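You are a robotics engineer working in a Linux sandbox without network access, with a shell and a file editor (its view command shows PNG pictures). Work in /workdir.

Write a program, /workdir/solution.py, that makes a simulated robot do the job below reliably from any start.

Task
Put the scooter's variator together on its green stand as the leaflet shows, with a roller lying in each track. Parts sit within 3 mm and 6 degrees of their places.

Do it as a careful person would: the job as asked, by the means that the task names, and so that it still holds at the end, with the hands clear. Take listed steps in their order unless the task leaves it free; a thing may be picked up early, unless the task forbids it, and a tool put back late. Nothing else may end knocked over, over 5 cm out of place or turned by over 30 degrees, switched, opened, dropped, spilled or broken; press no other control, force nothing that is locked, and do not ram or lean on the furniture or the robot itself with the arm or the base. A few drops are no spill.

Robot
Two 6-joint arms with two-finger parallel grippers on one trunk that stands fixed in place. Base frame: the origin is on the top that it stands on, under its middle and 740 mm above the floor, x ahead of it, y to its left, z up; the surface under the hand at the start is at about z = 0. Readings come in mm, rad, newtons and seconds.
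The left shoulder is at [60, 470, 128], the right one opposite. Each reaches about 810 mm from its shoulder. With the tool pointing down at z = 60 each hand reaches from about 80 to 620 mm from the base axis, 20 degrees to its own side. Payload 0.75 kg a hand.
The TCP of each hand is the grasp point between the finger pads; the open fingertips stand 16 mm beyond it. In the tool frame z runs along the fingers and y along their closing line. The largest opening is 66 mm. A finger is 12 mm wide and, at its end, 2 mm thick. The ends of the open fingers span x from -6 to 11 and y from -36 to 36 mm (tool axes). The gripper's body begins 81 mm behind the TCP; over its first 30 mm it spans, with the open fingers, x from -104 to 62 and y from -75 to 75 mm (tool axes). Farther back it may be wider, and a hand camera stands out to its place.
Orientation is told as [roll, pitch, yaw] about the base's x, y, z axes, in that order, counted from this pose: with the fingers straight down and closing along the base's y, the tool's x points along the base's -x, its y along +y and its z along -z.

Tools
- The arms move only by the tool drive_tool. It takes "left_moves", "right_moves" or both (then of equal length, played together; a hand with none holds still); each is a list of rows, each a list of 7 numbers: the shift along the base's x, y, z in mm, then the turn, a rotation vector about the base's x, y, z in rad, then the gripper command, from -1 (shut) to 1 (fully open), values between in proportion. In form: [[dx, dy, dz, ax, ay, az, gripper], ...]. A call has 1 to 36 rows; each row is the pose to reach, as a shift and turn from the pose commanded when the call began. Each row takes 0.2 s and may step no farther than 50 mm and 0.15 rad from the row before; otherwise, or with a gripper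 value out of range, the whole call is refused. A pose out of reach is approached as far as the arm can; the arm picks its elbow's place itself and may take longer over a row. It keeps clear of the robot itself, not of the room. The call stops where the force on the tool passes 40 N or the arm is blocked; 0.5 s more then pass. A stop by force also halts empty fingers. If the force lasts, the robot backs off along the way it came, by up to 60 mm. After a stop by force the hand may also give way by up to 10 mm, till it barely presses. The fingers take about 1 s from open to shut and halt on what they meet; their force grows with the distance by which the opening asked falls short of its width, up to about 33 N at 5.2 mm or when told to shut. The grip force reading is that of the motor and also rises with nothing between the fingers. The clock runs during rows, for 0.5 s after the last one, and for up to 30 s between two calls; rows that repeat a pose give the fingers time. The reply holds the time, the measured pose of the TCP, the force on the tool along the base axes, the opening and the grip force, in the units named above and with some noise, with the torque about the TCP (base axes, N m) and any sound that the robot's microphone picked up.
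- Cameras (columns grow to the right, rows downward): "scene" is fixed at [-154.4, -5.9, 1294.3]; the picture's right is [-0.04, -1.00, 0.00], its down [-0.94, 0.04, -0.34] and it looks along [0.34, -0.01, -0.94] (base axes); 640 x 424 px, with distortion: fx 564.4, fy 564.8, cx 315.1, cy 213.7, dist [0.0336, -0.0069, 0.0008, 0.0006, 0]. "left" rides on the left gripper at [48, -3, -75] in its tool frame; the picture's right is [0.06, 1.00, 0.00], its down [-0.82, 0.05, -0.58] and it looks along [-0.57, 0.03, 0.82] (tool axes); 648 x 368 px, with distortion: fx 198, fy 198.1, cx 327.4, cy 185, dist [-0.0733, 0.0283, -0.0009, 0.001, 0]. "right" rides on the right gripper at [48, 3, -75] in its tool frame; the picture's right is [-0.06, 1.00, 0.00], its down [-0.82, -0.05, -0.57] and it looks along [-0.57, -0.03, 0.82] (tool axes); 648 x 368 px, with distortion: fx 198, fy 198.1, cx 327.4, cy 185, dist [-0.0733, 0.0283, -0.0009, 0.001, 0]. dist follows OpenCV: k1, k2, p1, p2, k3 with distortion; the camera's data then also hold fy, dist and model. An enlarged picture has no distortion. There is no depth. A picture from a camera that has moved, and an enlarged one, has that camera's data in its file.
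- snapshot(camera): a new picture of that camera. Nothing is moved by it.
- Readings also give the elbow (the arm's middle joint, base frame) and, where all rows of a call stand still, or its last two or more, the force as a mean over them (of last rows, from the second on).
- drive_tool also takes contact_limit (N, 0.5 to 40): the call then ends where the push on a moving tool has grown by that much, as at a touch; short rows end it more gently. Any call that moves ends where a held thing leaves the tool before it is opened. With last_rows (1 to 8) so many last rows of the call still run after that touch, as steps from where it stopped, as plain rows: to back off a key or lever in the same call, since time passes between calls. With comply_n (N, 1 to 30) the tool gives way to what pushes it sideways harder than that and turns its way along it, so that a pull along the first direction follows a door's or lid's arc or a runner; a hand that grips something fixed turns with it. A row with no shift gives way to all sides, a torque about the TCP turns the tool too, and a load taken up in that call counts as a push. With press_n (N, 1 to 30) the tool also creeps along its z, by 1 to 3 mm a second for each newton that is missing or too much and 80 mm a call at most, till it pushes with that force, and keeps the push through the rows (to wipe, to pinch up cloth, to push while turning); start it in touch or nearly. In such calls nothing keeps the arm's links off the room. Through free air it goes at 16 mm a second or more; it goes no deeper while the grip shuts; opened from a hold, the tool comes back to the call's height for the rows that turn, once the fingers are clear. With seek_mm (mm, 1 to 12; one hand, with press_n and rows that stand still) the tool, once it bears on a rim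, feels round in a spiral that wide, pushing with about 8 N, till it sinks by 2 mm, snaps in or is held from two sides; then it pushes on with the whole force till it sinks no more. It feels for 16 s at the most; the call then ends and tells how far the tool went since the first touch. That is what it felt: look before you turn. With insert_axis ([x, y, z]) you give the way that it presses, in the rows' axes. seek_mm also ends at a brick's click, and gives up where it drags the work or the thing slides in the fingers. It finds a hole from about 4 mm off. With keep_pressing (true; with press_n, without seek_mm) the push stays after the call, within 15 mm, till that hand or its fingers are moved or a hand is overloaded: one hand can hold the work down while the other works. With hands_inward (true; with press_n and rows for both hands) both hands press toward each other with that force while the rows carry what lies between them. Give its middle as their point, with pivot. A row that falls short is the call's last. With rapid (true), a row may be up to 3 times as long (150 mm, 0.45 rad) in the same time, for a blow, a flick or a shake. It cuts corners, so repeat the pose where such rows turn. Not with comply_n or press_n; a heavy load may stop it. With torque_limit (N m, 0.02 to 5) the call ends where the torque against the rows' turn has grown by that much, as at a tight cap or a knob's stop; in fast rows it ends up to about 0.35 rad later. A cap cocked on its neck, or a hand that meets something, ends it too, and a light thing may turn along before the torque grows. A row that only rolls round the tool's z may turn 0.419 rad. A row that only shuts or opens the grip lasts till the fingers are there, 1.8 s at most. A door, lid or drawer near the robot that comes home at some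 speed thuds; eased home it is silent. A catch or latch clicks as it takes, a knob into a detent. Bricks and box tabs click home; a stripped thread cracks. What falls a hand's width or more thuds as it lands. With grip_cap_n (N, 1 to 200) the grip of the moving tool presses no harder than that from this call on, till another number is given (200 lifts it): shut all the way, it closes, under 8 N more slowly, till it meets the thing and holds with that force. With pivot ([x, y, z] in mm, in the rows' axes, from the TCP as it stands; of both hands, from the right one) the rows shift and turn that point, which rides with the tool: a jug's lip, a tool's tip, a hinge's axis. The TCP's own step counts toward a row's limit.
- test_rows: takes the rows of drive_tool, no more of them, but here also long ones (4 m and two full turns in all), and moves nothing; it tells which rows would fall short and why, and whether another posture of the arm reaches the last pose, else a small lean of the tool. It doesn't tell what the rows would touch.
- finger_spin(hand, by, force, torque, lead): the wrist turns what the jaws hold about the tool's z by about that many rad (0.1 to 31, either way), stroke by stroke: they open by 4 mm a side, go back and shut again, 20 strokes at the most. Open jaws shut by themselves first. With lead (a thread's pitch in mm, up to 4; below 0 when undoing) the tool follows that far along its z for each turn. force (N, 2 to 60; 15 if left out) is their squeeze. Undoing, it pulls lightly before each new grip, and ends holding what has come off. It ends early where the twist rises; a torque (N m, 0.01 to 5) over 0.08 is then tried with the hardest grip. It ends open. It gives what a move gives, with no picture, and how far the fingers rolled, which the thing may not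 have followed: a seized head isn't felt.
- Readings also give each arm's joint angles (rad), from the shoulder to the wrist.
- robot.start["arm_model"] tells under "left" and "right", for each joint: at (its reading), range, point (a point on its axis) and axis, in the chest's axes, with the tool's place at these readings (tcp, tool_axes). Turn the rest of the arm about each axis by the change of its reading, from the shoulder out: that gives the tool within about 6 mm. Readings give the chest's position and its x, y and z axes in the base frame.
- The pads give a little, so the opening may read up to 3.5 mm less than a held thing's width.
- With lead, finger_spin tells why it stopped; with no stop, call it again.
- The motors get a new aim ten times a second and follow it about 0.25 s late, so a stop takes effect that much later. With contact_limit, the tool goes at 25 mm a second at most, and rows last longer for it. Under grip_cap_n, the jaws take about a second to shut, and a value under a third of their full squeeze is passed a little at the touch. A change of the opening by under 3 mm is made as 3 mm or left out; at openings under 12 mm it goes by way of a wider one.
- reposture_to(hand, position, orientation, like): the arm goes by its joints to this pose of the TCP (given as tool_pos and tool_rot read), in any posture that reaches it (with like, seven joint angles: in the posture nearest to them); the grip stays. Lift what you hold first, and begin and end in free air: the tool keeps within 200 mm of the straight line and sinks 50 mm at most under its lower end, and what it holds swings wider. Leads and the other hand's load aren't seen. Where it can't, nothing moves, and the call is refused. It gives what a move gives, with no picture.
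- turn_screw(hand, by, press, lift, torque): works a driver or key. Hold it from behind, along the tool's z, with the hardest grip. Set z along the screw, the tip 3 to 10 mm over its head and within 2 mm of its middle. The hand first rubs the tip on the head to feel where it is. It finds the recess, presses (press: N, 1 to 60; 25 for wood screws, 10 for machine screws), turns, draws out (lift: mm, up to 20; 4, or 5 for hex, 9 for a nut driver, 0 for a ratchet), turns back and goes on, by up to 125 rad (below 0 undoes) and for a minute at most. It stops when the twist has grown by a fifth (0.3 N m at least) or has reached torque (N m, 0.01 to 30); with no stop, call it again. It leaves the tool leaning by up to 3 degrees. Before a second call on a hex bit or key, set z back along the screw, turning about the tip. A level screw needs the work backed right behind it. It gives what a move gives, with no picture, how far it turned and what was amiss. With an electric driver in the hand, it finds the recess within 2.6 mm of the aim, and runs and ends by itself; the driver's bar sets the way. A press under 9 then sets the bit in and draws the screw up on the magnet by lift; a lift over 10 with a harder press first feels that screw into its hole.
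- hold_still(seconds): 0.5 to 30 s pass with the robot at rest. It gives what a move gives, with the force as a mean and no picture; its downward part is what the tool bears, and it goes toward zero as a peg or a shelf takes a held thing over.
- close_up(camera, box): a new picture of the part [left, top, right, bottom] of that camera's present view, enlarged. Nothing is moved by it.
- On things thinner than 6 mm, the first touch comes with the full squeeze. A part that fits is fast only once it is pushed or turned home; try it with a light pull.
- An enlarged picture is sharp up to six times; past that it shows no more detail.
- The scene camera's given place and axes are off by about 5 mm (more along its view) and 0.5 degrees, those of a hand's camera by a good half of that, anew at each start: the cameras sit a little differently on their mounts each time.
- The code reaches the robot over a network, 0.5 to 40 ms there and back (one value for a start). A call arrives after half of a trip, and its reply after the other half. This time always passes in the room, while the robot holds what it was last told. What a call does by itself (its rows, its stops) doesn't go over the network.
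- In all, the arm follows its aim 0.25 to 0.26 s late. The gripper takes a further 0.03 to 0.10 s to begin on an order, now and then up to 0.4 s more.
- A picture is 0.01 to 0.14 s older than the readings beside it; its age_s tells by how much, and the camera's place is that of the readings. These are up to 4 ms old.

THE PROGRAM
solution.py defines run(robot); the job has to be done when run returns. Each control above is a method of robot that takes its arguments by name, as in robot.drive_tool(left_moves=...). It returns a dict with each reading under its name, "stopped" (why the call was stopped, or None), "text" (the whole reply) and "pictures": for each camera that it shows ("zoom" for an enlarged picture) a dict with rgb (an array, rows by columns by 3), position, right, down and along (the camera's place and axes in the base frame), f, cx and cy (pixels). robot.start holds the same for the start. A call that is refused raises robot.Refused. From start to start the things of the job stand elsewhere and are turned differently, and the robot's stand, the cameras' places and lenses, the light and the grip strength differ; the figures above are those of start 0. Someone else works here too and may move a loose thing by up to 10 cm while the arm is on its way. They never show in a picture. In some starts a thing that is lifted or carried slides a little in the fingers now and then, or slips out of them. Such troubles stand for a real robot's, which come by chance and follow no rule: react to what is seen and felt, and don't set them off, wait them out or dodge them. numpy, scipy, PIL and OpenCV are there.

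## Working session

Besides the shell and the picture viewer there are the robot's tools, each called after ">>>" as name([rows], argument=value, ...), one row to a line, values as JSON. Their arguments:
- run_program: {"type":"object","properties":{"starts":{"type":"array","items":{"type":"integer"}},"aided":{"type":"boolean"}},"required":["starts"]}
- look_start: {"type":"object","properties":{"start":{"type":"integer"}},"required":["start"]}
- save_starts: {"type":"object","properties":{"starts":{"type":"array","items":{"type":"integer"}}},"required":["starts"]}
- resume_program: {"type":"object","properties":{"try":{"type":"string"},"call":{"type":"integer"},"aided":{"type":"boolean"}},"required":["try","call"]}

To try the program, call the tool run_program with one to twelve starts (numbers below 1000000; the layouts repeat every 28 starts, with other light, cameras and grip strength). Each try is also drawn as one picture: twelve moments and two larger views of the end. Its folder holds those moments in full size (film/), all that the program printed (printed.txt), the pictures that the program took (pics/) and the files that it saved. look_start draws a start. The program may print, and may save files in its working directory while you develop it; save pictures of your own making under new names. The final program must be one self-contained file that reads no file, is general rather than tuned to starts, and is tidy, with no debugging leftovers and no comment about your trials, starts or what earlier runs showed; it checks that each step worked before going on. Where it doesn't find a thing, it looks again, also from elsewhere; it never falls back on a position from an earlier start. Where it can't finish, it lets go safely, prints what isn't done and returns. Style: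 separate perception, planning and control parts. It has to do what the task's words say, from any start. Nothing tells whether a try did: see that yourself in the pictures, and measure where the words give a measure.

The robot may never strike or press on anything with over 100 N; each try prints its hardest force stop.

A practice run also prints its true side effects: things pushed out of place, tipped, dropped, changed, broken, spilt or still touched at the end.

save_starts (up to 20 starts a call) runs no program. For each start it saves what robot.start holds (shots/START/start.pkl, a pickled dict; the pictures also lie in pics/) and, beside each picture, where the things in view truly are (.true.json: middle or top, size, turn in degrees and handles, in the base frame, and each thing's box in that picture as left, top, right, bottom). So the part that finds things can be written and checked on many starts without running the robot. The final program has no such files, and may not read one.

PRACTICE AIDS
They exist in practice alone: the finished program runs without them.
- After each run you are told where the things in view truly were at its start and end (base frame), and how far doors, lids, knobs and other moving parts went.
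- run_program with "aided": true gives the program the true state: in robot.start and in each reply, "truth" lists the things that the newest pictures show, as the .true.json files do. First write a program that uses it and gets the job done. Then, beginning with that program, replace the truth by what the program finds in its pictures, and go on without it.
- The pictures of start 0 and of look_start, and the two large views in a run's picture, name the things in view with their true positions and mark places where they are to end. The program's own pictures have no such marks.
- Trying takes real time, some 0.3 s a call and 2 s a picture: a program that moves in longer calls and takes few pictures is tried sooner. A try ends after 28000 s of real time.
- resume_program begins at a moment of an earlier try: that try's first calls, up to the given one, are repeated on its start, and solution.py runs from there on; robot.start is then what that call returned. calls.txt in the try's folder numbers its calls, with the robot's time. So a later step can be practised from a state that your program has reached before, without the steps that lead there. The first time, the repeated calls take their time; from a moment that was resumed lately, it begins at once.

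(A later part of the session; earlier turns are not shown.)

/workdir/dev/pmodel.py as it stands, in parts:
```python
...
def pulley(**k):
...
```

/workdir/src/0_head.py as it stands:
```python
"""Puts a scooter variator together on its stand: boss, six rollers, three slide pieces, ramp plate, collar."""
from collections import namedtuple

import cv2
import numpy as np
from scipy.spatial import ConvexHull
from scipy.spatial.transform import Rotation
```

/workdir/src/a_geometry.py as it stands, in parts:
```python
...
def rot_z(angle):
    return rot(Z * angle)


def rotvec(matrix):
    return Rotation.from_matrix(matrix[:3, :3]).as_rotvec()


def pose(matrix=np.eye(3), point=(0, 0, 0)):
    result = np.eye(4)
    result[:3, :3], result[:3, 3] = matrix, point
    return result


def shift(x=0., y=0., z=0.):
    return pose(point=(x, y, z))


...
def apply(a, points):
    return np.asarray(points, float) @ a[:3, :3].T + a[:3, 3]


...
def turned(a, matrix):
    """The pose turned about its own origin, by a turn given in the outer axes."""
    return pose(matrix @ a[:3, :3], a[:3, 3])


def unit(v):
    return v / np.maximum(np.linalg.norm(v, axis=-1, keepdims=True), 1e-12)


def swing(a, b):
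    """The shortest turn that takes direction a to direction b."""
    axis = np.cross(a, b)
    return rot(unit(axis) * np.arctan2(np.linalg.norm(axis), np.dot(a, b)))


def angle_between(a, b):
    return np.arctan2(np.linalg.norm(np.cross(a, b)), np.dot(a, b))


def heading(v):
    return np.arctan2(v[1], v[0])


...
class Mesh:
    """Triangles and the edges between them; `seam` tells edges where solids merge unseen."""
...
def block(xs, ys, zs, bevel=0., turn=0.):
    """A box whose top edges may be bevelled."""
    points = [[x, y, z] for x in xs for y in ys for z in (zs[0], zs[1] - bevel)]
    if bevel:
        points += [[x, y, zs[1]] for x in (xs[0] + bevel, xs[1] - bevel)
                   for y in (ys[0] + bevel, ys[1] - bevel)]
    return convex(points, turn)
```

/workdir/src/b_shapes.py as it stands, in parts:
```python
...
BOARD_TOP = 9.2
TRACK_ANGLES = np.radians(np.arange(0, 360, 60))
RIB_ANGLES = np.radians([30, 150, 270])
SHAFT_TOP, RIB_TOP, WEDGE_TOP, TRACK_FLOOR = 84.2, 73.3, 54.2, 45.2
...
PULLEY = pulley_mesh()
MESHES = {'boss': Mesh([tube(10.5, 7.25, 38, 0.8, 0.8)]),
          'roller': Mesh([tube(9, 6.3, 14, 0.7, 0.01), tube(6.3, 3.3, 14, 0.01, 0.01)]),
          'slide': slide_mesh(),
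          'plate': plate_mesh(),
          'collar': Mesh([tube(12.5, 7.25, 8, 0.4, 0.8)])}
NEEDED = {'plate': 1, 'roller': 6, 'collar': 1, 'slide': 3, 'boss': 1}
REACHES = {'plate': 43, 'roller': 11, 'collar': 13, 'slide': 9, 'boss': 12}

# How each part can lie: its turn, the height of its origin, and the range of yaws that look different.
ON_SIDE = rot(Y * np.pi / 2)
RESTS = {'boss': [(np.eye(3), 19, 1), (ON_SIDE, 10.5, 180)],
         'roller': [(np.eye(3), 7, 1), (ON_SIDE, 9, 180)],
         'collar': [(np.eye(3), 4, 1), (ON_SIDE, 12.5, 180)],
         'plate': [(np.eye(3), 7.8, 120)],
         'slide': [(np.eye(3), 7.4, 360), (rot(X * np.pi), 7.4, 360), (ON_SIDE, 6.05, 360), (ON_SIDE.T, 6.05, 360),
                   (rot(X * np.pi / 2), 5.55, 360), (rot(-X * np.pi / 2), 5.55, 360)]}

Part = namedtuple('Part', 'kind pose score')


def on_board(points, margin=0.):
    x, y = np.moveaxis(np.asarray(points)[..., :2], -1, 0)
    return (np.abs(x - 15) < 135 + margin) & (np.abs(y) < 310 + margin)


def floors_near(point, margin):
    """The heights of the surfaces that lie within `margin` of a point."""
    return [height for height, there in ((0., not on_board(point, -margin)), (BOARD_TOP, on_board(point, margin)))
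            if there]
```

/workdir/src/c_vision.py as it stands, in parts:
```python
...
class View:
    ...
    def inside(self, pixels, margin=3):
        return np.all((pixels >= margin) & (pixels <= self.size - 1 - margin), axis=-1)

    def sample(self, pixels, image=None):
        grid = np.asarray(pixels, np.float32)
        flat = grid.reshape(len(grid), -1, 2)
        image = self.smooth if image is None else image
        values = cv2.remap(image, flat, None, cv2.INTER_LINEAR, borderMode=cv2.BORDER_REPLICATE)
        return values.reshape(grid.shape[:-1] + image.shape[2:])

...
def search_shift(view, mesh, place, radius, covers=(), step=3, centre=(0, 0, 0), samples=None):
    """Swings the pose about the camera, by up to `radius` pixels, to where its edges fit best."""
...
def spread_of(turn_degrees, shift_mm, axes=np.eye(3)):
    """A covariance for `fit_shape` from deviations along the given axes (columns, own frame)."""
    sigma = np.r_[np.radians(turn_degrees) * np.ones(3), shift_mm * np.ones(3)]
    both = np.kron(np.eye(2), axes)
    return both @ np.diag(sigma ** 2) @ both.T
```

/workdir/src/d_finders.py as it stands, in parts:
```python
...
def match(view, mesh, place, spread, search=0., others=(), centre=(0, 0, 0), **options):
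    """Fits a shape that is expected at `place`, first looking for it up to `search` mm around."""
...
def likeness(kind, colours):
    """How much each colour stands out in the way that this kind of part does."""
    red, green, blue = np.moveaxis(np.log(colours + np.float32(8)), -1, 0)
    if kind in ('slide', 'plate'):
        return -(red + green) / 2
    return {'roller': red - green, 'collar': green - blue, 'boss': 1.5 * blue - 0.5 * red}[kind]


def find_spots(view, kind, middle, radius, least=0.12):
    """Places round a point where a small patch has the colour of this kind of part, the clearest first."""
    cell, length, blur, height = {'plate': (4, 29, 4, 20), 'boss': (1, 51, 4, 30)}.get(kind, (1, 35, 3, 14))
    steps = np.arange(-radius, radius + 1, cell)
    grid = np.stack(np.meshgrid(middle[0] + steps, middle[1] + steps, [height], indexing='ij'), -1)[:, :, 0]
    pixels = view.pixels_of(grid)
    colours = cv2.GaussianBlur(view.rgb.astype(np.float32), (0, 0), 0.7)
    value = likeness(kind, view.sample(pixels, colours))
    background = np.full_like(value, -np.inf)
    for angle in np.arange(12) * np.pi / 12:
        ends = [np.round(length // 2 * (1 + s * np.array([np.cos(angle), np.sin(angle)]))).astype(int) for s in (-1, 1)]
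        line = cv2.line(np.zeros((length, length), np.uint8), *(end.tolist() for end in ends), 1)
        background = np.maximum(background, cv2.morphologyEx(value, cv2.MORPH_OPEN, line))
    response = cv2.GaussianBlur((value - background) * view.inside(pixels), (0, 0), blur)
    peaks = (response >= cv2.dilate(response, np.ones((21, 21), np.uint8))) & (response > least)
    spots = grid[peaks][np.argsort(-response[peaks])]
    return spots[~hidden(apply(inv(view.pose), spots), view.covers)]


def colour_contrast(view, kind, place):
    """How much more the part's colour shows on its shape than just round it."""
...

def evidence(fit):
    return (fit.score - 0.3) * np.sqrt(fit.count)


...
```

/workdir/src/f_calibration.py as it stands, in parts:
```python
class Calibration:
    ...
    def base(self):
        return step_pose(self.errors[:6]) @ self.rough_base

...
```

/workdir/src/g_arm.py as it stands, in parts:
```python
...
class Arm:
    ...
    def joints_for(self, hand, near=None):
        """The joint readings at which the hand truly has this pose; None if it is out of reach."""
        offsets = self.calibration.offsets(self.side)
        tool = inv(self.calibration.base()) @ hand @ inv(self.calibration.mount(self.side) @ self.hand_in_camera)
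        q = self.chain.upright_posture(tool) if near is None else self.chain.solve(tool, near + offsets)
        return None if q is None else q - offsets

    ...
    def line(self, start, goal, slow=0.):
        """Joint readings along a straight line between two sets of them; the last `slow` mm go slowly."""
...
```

View /tmp/a.png

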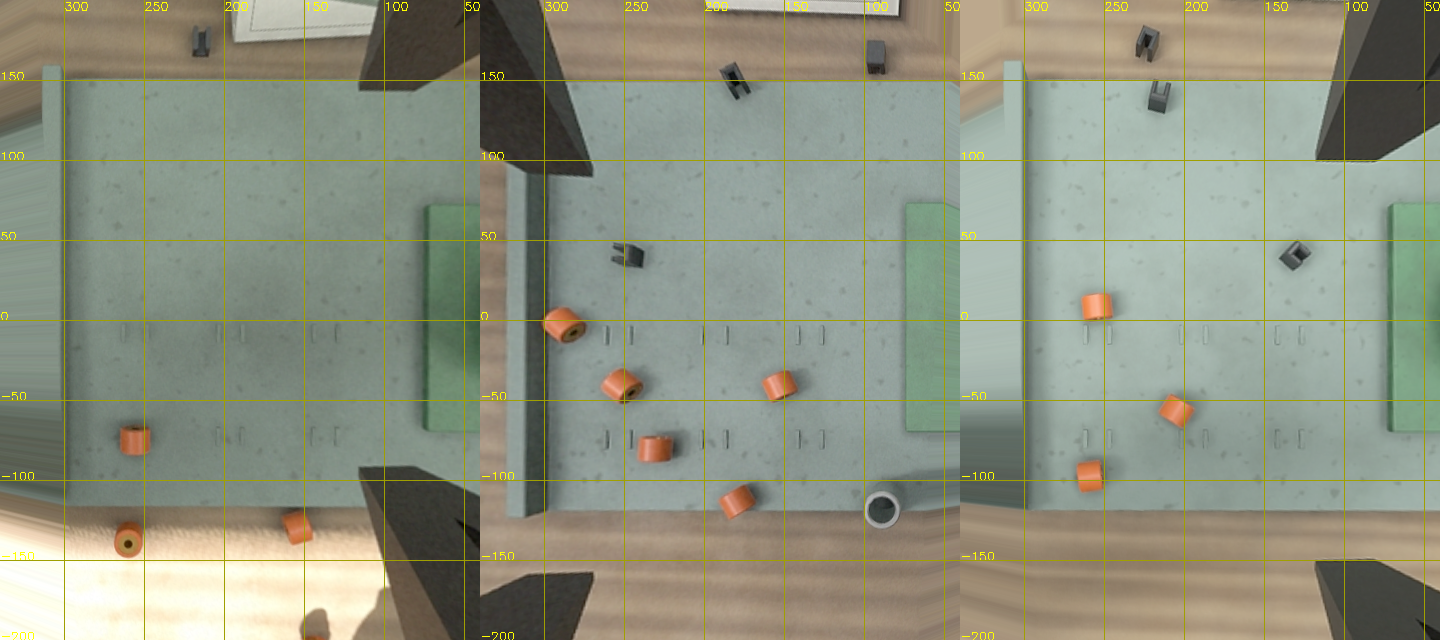

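```bash
cd /workdir; python - <<'E'
import re
s=open('src/b_shapes.py').read()
i=s.index("NEEDED = {")
s=s[:i]+'''NEEDED = {'plate': 1, 'roller': 6, 'collar': 1, 'slide': 3, 'boss': 1}
RADII = {'plate': 43, 'roller': 11, 'collar': 13, 'slide': 9, 'boss': 20}
RAILS = Mesh([block((-120, 150), (side * 299, side * 312), (0, 29)) for side in (-1, 1)]
             + [block((x - 7, x + 7), (y - 9, y + 9), (0, BOARD_TOP + 2)) for x in (-75, -10) for y in (135, 195, 255)])

# How each part can lie: its turn, the height of its origin, and the range of yaws that look different.
ON_SIDE = rot(Y * np.pi / 2)
RESTS = {'boss': [(np.eye(3), 19, 1), (ON_SIDE, 10.5, 180)],
         'roller': [(np.eye(3), 7, 1), (ON_SIDE, 9, 180)],
         'collar': [(np.eye(3), 4, 1), (ON_SIDE, 12.5, 180)],
         'plate': [(np.eye(3), 7.8, 120), (np.eye(3), 0, 120)],
         'slide': [(np.eye(3), 7.4, 360), (rot(X * np.pi), 7.4, 360), (ON_SIDE, 6.05, 360), (ON_SIDE.T, 6.05, 360),
                   (rot(X * np.pi / 2), 5.55, 360), (rot(-X * np.pi / 2), 5.55, 360)]}

Part = namedtuple('Part', 'kind pose')

# The leaflet's steps, in order. A part first meets the pulley `entry` mm above its seat.
Seat = namedtuple('Seat', 'kind pose entry')
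SEATS = ([Seat('boss', shift(z=44.1), 59.1)]
         + [Seat('roller', pose(rot_z(a)) @ pose(rot(X * np.pi / 2), (24.7, 0, WEDGE_TOP)), 9) for a in TRACK_ANGLES]
         + [Seat('slide', pose(rot_z(a)) @ shift(35.3, 0, 61.6), 19.1) for a in RIB_ANGLES]
         + [Seat('plate', shift(z=63.2), 21), Seat('collar', shift(z=77.7), 10.5)])


def bodies_of(parts):
    return [(PULLEY, np.eye(4))] + [(MESHES[part.kind], part.pose) for part in parts]


def within(points, xs, ys, margin=0.):
    x, y = np.moveaxis(np.asarray(points)[..., :2], -1, 0)
    return (xs[0] - margin < x) & (x < xs[1] + margin) & (ys[0] - margin < y) & (y < ys[1] + margin)


def on_board(points, margin=0.):
    return within(points, (-120, 150), (-310, 310), margin)


def on_stand(points, margin=0.):
    return within(points, (-70, 70), (-75, 75), margin)


def floors_near(point, margin):
    """The heights of the surfaces that lie within `margin` of a point."""
    radius = np.hypot(*point[:2])
    surfaces = {0.: not on_board(point, -margin), BOARD_TOP: on_board(point, margin) and not on_stand(point, -margin),
                19.1: on_stand(point, margin) and radius > 50 - margin,
                TRACK_FLOOR: radius < 30 + margin, WEDGE_TOP: radius < 45 + margin}
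    return [height for height, there in surfaces.items() if there]
'''
open('src/b_shapes.py','w').write(s)

s=open('src/d_finders.py').read()
s=s.replace("""    value = likeness(kind, view.sample(pixels, colours))
""","""    value = likeness(kind, view.sample(pixels, colours))
    value[~view.inside(pixels)] = np.median(likeness(kind, colours))
""").replace("(value - background) * view.inside(pixels)","value - background")
i=s.index("def evidence(fit)")
s=s[:i]+'''def is_part(view, kind, fit):
    return fit.score > 0.45 and fit.count > 40 and colour_contrast(view, kind, fit.pose) > 0.17


def recognise(view, kind, spot, others=(), known=None):
    """The part of this kind that rests near a spot (or still has about its `known` pose), or None."""
    mesh, to_camera, eye = MESHES[kind], inv(view.pose), view.pose[:3, 3]
    covers = view.covers + [(shape, to_camera @ at) for shape, at in others]
    radius = (22 if RADII[kind] > 15 else 9) * view.f[0] / np.linalg.norm(spot - eye)

    def at_height(point, height):
        return eye + (point - eye) * (height - eye[2]) / (point[2] - eye[2])

    def located(place):
        found, quality = search_shift(view, mesh, to_camera @ place, radius, covers)
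        return quality, pose(place[:3, :3], at_height((view.pose @ found)[:3, 3], place[2, 3]))

    def refined(place, tilt, sink):
        return match(view, mesh, place, spread_of([tilt, tilt, 15], [8, 8, sink], place[:3, :3].T), others=others)
    guesses = []
    for (matrix, lift, span), floor in product(RESTS[kind], floors_near(spot, 25)):
        for yaw in np.radians(np.arange(0, span, 10 if kind == 'plate' else 20)):
            quality, place = located(pose(rot_z(yaw) @ matrix, at_height(spot, floor + lift)))
            if floor in floors_near(place[:3, 3], 7):
                guesses.append((quality, place))
    guesses = sorted(guesses, key=lambda guess: -guess[0])[:24 if kind == 'slide' else 6]
    fits = [refined(place, 1, 1) for _, place in guesses + ([] if known is None else [located(known)])]
    for fit in sorted(fits, key=lambda fit: (0.3 - fit.score) * np.sqrt(fit.count))[:4]:
        leaning = refined(fit.pose, 8, 2)
        fit = leaning if leaning.score > fit.score + 0.06 else fit
        if is_part(view, kind, fit):
            return Part(kind, fit.pose)
    return None


def find_held(view, kind, hand, expected):
    """The pose in the hand of a part that the fingers hold about as expected, or None."""
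    axes = expected[:3, :3].T
    starts = [turned(expected, rot(Y * turn)) for turn in ((0,) if kind == 'roller' else (0, -0.15, 0.15))]
    fits = [match(view, MESHES[kind], hand @ start, spread_of([1.5, 6, 3], [3, 0.6, 1.5], axes), search,
                  reaches=(14, 10, 8, 6, 5, 4, 3, 3, 3)) for start in starts for search in (0, 6)]
    best = max(fits, key=lambda fit: fit.score * np.sqrt(fit.count))
    return inv(hand) @ best.pose if best.score > 0.4 else None


def find_seated(view, seat, others):
    """The pose of a part that lies in this seat, or None."""
    spread = spread_of(2, [2, 2, 1.5], seat.pose[:3, :3].T)
    fit = max((match(view, MESHES[seat.kind], seat.pose, spread, search, others) for search in (0, 3)),
              key=lambda fit: fit.score)
    error = inv(seat.pose) @ fit.pose
    keyed = seat.kind in ('slide', 'plate')
    turn = np.linalg.norm(rotvec(error)) if keyed else angle_between(error[:3, 2], Z)
    fits = fit.score > 0.4 and np.linalg.norm(error[:3, 3]) < 2.5 and turn < np.radians(5.5)
    return fit.pose if fits else None
'''
open('src/d_finders.py','w').write(s)
s=open('src/0_head.py').read().replace("from collections import namedtuple\n","from collections import namedtuple\nfrom itertools import product\n")
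open('src/0_head.py','w').write(s)
E
git mv 2>/dev/null; mv src/g_arm.py src/i_arm.py
cat > src/g_terrain.py <<'E'
# ----------------------------------------------------------------------------------------------
# Planning: the room that the hand needs and the room that there is
# ----------------------------------------------------------------------------------------------

ROOMS = np.array([2, 5, 10])


def hand_points(opening):
    """Points on the hand, in its own frame, and for each the index of the room that it needs."""
    points = [[x, side * (opening / 2 + y), -back]
              for back in (0, 3, 6, 10, 14, 19, 25, 32, 40, 49, 59, 70, 81) for side in (-1, 1)
              for x in np.linspace(-5 - 0.367 * back, 5 + 0.226 * back, 5) for y in (0.1 * back, 1.5 + 0.366 * back)]
    for backs, xs, ys in (((92, 127), (-25, 25), (-75, 75)), ((86, 125), (35, 62), (-24, 24)),
                          ((104, 145), (-107, -45), (-32, 32)), ((150, 220), (-40, 40), (-40, 40))):
        points += [[x, y, -back] for back in backs for x in np.linspace(*xs, 4) for y in np.linspace(*ys, 9)]
    points = np.array(points)
    return points, np.digitize(-points[:, 2], [22, 75])


class Terrain:
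    """A map of how high things stand, one cell a millimetre, widened by each of the ROOMS."""

    CORNER, SIZE = np.array([-480, -640]), (860, 1440)

    def __init__(self, base, parts, target=None):
        cells = np.moveaxis(np.indices(self.SIZE, np.float32), 0, -1) + self.CORNER.astype(np.float32)

        def distance(point):
            return np.hypot(cells[..., 0] - point[0], cells[..., 1] - point[1])
        height = (BOARD_TOP * on_board(cells)).astype(np.float32)
        for mesh, place in [(RAILS, np.eye(4)), *bodies_of(parts)]:
            height = np.maximum(height, self.tops(mesh, place))
        leaflet = 1.9 * (cells[..., 0] - 165)
        if target is not None:
            leaflet = np.minimum(leaflet, 1.9 * (distance(target) - 20))
        to_mast = distance(base[:3, 3])
        mast = np.select([to_mast < 22, to_mast < 40, to_mast < 50], [2000, 115, 50])
        feet = [np.select([r < 70, r < 125], [200, 30]) for r in (distance(apply(base, [60, y, 0])) for y in (-470, 470))]
        self.height = np.max([height, leaflet, mast, *feet], axis=0).astype(np.float32)
        self.widened = np.array([cv2.dilate(self.height, cv2.getStructuringElement(cv2.MORPH_ELLIPSE, (2 * r + 1,) * 2))
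                                 for r in ROOMS])

    def tops(self, mesh, place):
        corners = apply(place, mesh.vertices)[mesh.faces[mesh.normals @ place[2, :3] > 0.02]]
        height = np.zeros(self.SIZE, np.float32)
        for face in corners[np.argsort(corners[..., 2].max(1))]:
            cv2.fillConvexPoly(height, np.round(face[:, :2] - self.CORNER).astype(np.int32)[:, ::-1].copy(),
                               float(face[:, 2].max()))
        return height

    def cell(self, points):
        return tuple(np.clip(np.round(points[..., :2] - self.CORNER).astype(int), 0, np.array(self.SIZE) - 1).T)

    def headroom(self, points, rooms):
        """By how much the lowest of these points clears what is under and beside it."""
        return np.min(points[:, 2] - self.widened[(rooms, *self.cell(points))] - 0.7 * ROOMS[rooms])

    def level_floor(self, point, radius):
        """The floor's height if it is flat and bare this far round a point, else None."""
        i, j = self.cell(point)
        patch = self.height[i - radius:i + radius + 1, j - radius:j + radius + 1]
        return float(patch.max()) if patch.size and np.ptp(patch) < 0.1 and patch.max() < BOARD_TOP + 1 else None
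E
cat > src/h_plans.py <<'E'
# ----------------------------------------------------------------------------------------------
# Planning: grasps, places to set a part down, and ways. Poses are the hand's, in the pulley's frame.
# ----------------------------------------------------------------------------------------------

HOVER = 24.

# A plan takes a part by `grasp` and ends with the hand at `release`, at a `seat` or else on the work top.
Grasp = namedtuple('Grasp', 'hand width opening lean cost')
Plan = namedtuple('Plan', 'arm grasp release seat')


def hand_axes(yaw, lean):
    """The hand pointing down, leaned so that its tips point along the yaw."""
    return rot_z(yaw) @ rot(-Y * lean) @ DOWN


def raised(place, by):
    return shift(z=by) @ place


def turns_left(kind, axes):
    """How many quarter turns a part lacks of lying as it will in the pulley."""
    upward = axes[2, 2]
    if kind == 'roller':
        return int(abs(upward) > 0.7)
    return int(abs(upward) < 0.7) + 2 * int(upward < -0.7 and kind in ('slide', 'plate'))


def stance(part):
    """Axes of the part as it lies: z up, and x along its own z unless that stands upright."""
    axes = part.pose[:3, :3]
    along = axes[:, 0 if abs(axes[2, 2]) > 0.7 else 2]
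    if part.kind == 'slide' or abs(axes[2, 2]) > 0.7:
        k = np.argmax(np.abs(axes[2]))
        up = axes[:, k] * np.sign(axes[2, k])
    else:
        up = unit(Z - along * along[2])
    return np.c_[along, np.cross(up, along), up]


def grasps(part, for_seat):
    """The ways to take a part: those fit for seating it, or else all that hold it safely."""
    kind, frame, mesh = part.kind, stance(part), MESHES[part.kind]
    standing = abs(part.pose[2, 2]) > 0.7
    yaws = range(0, 360, 15 if standing and kind != 'slide' else 90)
    leans = (0, 10, -10, 20, -20, 30, -30, 40, -40, 45, -45, 50, -50)
    depth = {'collar': 1, 'plate': 2.3}.get(kind, 3.5)
    if for_seat:
        yaws = {'roller': (90, 270), 'slide': (0, 180)}.get(kind, yaws)
        leans = leans if kind == 'roller' else (0,)
        depth = {'boss': -2.5, 'roller': -3, 'slide': -1}.get(kind, depth)
    anchors = [apply(part.pose, Z * 6.5 * (kind == 'plate'))]
    if kind == 'boss':
        anchors = [part.pose[:3, 3] + way * 9 for way in ([frame[:, 2]] if standing else [frame[:, 0], -frame[:, 0]])]
    for yaw, lean, anchor, spare in product(np.radians(yaws), np.radians(leans), anchors, (11, 6)):
        axes = frame @ hand_axes(yaw, lean)
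        across = mesh.vertices @ (part.pose[:3, :3].T @ axes[:, 1])
        width = 22.9 if kind == 'plate' else np.ptp(across)
        if width < 30:
            cost = abs(lean) + 0.5 * (spare < 8) + 0.3 * (kind == 'slide' and width > 11.6)
            yield Grasp(pose(axes, anchor + depth * axes[:, 2]), width, width + spare, lean, cost)


def seatings(seat, held):
    """The poses of the hand that put a part, held in it at this pose, in its seat."""
    if seat.kind == 'roller':
        both = [hand_axes(heading(seat.pose[:, 3]) + flip, 0) for flip in (0, np.pi)]
        return [pose(axes, seat.pose[:3, 3] - axes @ held[:3, 3]) for axes in both]
    spins = np.radians(range(0, 360, {'slide': 360, 'plate': 120}.get(seat.kind, 30)))
    return [seat.pose @ pose(rot_z(spin)) @ inv(held) for spin in spins]


def strain(arm, hand):
    """How awkward a pose is for an arm, with the room to lift from it; None if it is out of reach."""
    q = arm.joints_for(hand)
    if q is None or arm.joints_for(raised(hand, HOVER + 15)) is None:
        return None
    return 0.04 * q[5] ** 2 + 0.1 * q[3] ** 2 + 0.05 * np.abs(q - arm.q).sum()


class Planner:
    """Plans the next move of one part among the others."""

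    def __init__(self, arms, base, part, others):
        self.arms, self.base, self.part = arms, base, part
        self.terrain = Terrain(base, others, part.pose[:3, 3])
        self.shapes, self.spots = {}, {}

    def has_room(self, hand, opening):
        key = round(opening)
        if key not in self.shapes:
            self.shapes[key] = hand_points(key)
        points, rooms = self.shapes[key]
        return self.terrain.headroom(apply(hand, points), rooms) > 0

    def reachable_grasps(self, arm, for_seat):
        rated = [(strain(arm, grasp.hand), grasp) for grasp in grasps(self.part, for_seat)
                 if arm.may_reach(grasp.hand) and self.has_room(grasp.hand, grasp.opening)]
        return sorted((grasp._replace(cost=grasp.cost + cost) for cost, grasp in rated if cost is not None),
                      key=lambda grasp: grasp.cost)

    def plans(self, seat):
        """Plans that bring the part nearer to its seat, the best first."""
        lacking = turns_left(self.part.kind, self.part.pose)
        if not lacking:
            yield from self.seating_plans(seat)
        options = [(arm, grasp) for arm in self.arms for grasp in self.reachable_grasps(arm, False)]
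        for turning, handy in ((True, True), (True, False), (False, True)) if lacking else ((False, True),):
            rated = [(grasp.cost + (grasp.lean - turn) ** 2 * turning + grasp.lean ** 2 * turning
                      + 0.15 * self.arms.index(arm), turn, arm, grasp)
                     for arm, grasp in options for turn in ((-np.pi / 2, np.pi / 2) if turning else (0,))
                     if not turning or self.helps(grasp, turn, lacking)]
            for _, turn, arm, grasp in sorted(rated, key=lambda entry: entry[0]):
                release = self.set_down(arm, inv(grasp.hand) @ self.part.pose, grasp.lean - turn, grasp.opening, handy)
                if release is not None:
                    yield Plan(arm, grasp, release, None)

    def seating_plans(self, seat):
        arm = self.arms[0]
        for grasp in self.reachable_grasps(arm, True):
            rated = [(strain(arm, raised(hand, seat.entry)), hand)
                     for hand in seatings(seat, inv(grasp.hand) @ self.part.pose)]
            rated = [entry for entry in rated if entry[0] is not None]
            if rated:
                yield Plan(arm, grasp, min(rated, key=lambda entry: entry[0])[1], seat)

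    def helps(self, grasp, turn, lacking):
        """Whether this quarter turn about the closing line sets the part more nearly right, fingers on top."""
        after = pose(hand_axes(0, grasp.lean - turn)) @ inv(grasp.hand) @ self.part.pose
        return (abs(grasp.lean - turn) < 0.9 and turns_left(self.part.kind, after) < lacking
                and (self.part.kind != 'boss' or after[2, 3] < 0))

    def free_spots(self, arm, handy):
        """Bare places that this arm reaches, and the seating arm too if they are to be `handy`."""
        if (arm, handy) not in self.spots:
            shoulders = [a.shoulder() for a in ((arm, self.arms[0]) if handy else (arm,))]
            rated = []
            for x, y in product(range(130, 460, 12), range(-330, 330, 12)):
                spot = apply(self.base, [x, y, 0])
                farthest = max(np.linalg.norm((spot - shoulder)[:2]) for shoulder in shoulders)
                floor = self.terrain.level_floor(spot, RADII[self.part.kind] + 8) if farthest < 560 else None
                if floor is not None:
                    crowded = sum(self.terrain.level_floor(spot, radius) is None for radius in (28, 36, 44))
                    cost = max(farthest - 500, 0) + 15 * crowded + 0.15 * np.linalg.norm(spot) + max(200 - x, 0)
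                    rated.append((cost, np.r_[spot[:2], floor]))
            self.spots[arm, handy] = [spot for _, spot in sorted(rated, key=lambda entry: entry[0])][:60]
        return self.spots[arm, handy]

    def set_down(self, arm, held, lean, opening, handy=True):
        """The hand's pose that sets the part down on a free spot with this lean, or None."""
        for spot in self.free_spots(arm, handy):
            outward = heading(spot - arm.shoulder()) + np.pi * (lean < -0.01)
            rated = []
            for yaw in outward + np.radians([0, 30, -30, 60, -60, 90, -90]):
                hand = resting(self.part.kind, held, hand_axes(yaw, lean), spot)
                cost = strain(arm, hand) if self.has_room(hand, opening) else None
                if cost is not None:
                    rated.append((cost, hand))
            if rated:
                return min(rated, key=lambda entry: entry[0])[1]
        return None


def resting(kind, held, axes, spot):
    """The hand's pose, with about these axes, in which the held part rests squarely on a spot."""
    axes = swing(stance(Part(kind, pose(axes) @ held))[:, 2], Z) @ axes
    part = pose(axes) @ held
    lowest = apply(part, MESHES[kind].vertices)[:, 2].min()
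    return pose(axes, spot - np.r_[part[:2, 3], lowest])


def route(arm, terrain, goal, opening, load=np.zeros((0, 3))):
    """Poses to pass on the way to a goal so that the hand and its load stay clear; None if there are none."""
    points = np.r_[hand_points(opening)[0], load]
    start, hub = arm.hand(), arm.hub()

    def at_least(place, height):
        return raised(place, max(height - place[2, 3], 0))

    def is_clear(way):
        joints = [arm.joints_for(place) for place in way]
        if any(q is None for q in joints):
            return False
        path = np.array([joints[0]] + [q for a, b in zip(joints, joints[1:]) for q in arm.line(a, b)])
        hands = [arm.hand(a + (b - a) * t) for a, b in zip(path, path[1:]) for t in (0.3, 0.7, 1)]
        return all(terrain.headroom(apply(hand, points), len(ROOMS) - 1) > 4 for hand in hands)
    heights = sorted(product((0, 55, 75, 105, 140, 180), repeat=2), key=lambda pair: sum(pair) + abs(pair[0] - pair[1]) / 3)
    for vias in ([], [pose(end[:3, :3], hub) for end in (start, goal)]):
        tried = set()
        for pair in heights:
            first, last = at_least(start, pair[0]), at_least(goal, pair[1])
            if (first[2, 3], last[2, 3]) not in tried and is_clear([first, *vias, last]):
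                return [first] * int(first[2, 3] > start[2, 3]) + [*vias, last] + [goal] * int(last[2, 3] > goal[2, 3])
            tried.add((first[2, 3], last[2, 3]))
    return None


def vantage(arm, target, distance, yaw, slant, off=10):
    """The hand's pose whose camera sees a target from this far and this slant, `off` degrees beside its tips' way."""
    yaw, slant, off = np.radians([yaw, slant, off])
    axes = hand_axes(yaw, slant - off)
    camera = np.asarray(target) - distance * hand_axes(yaw, slant)[:, 2]
    return pose(axes, camera - axes @ inv(arm.hand_in_camera)[:3, 3])
E
```

```text
(no output)
```

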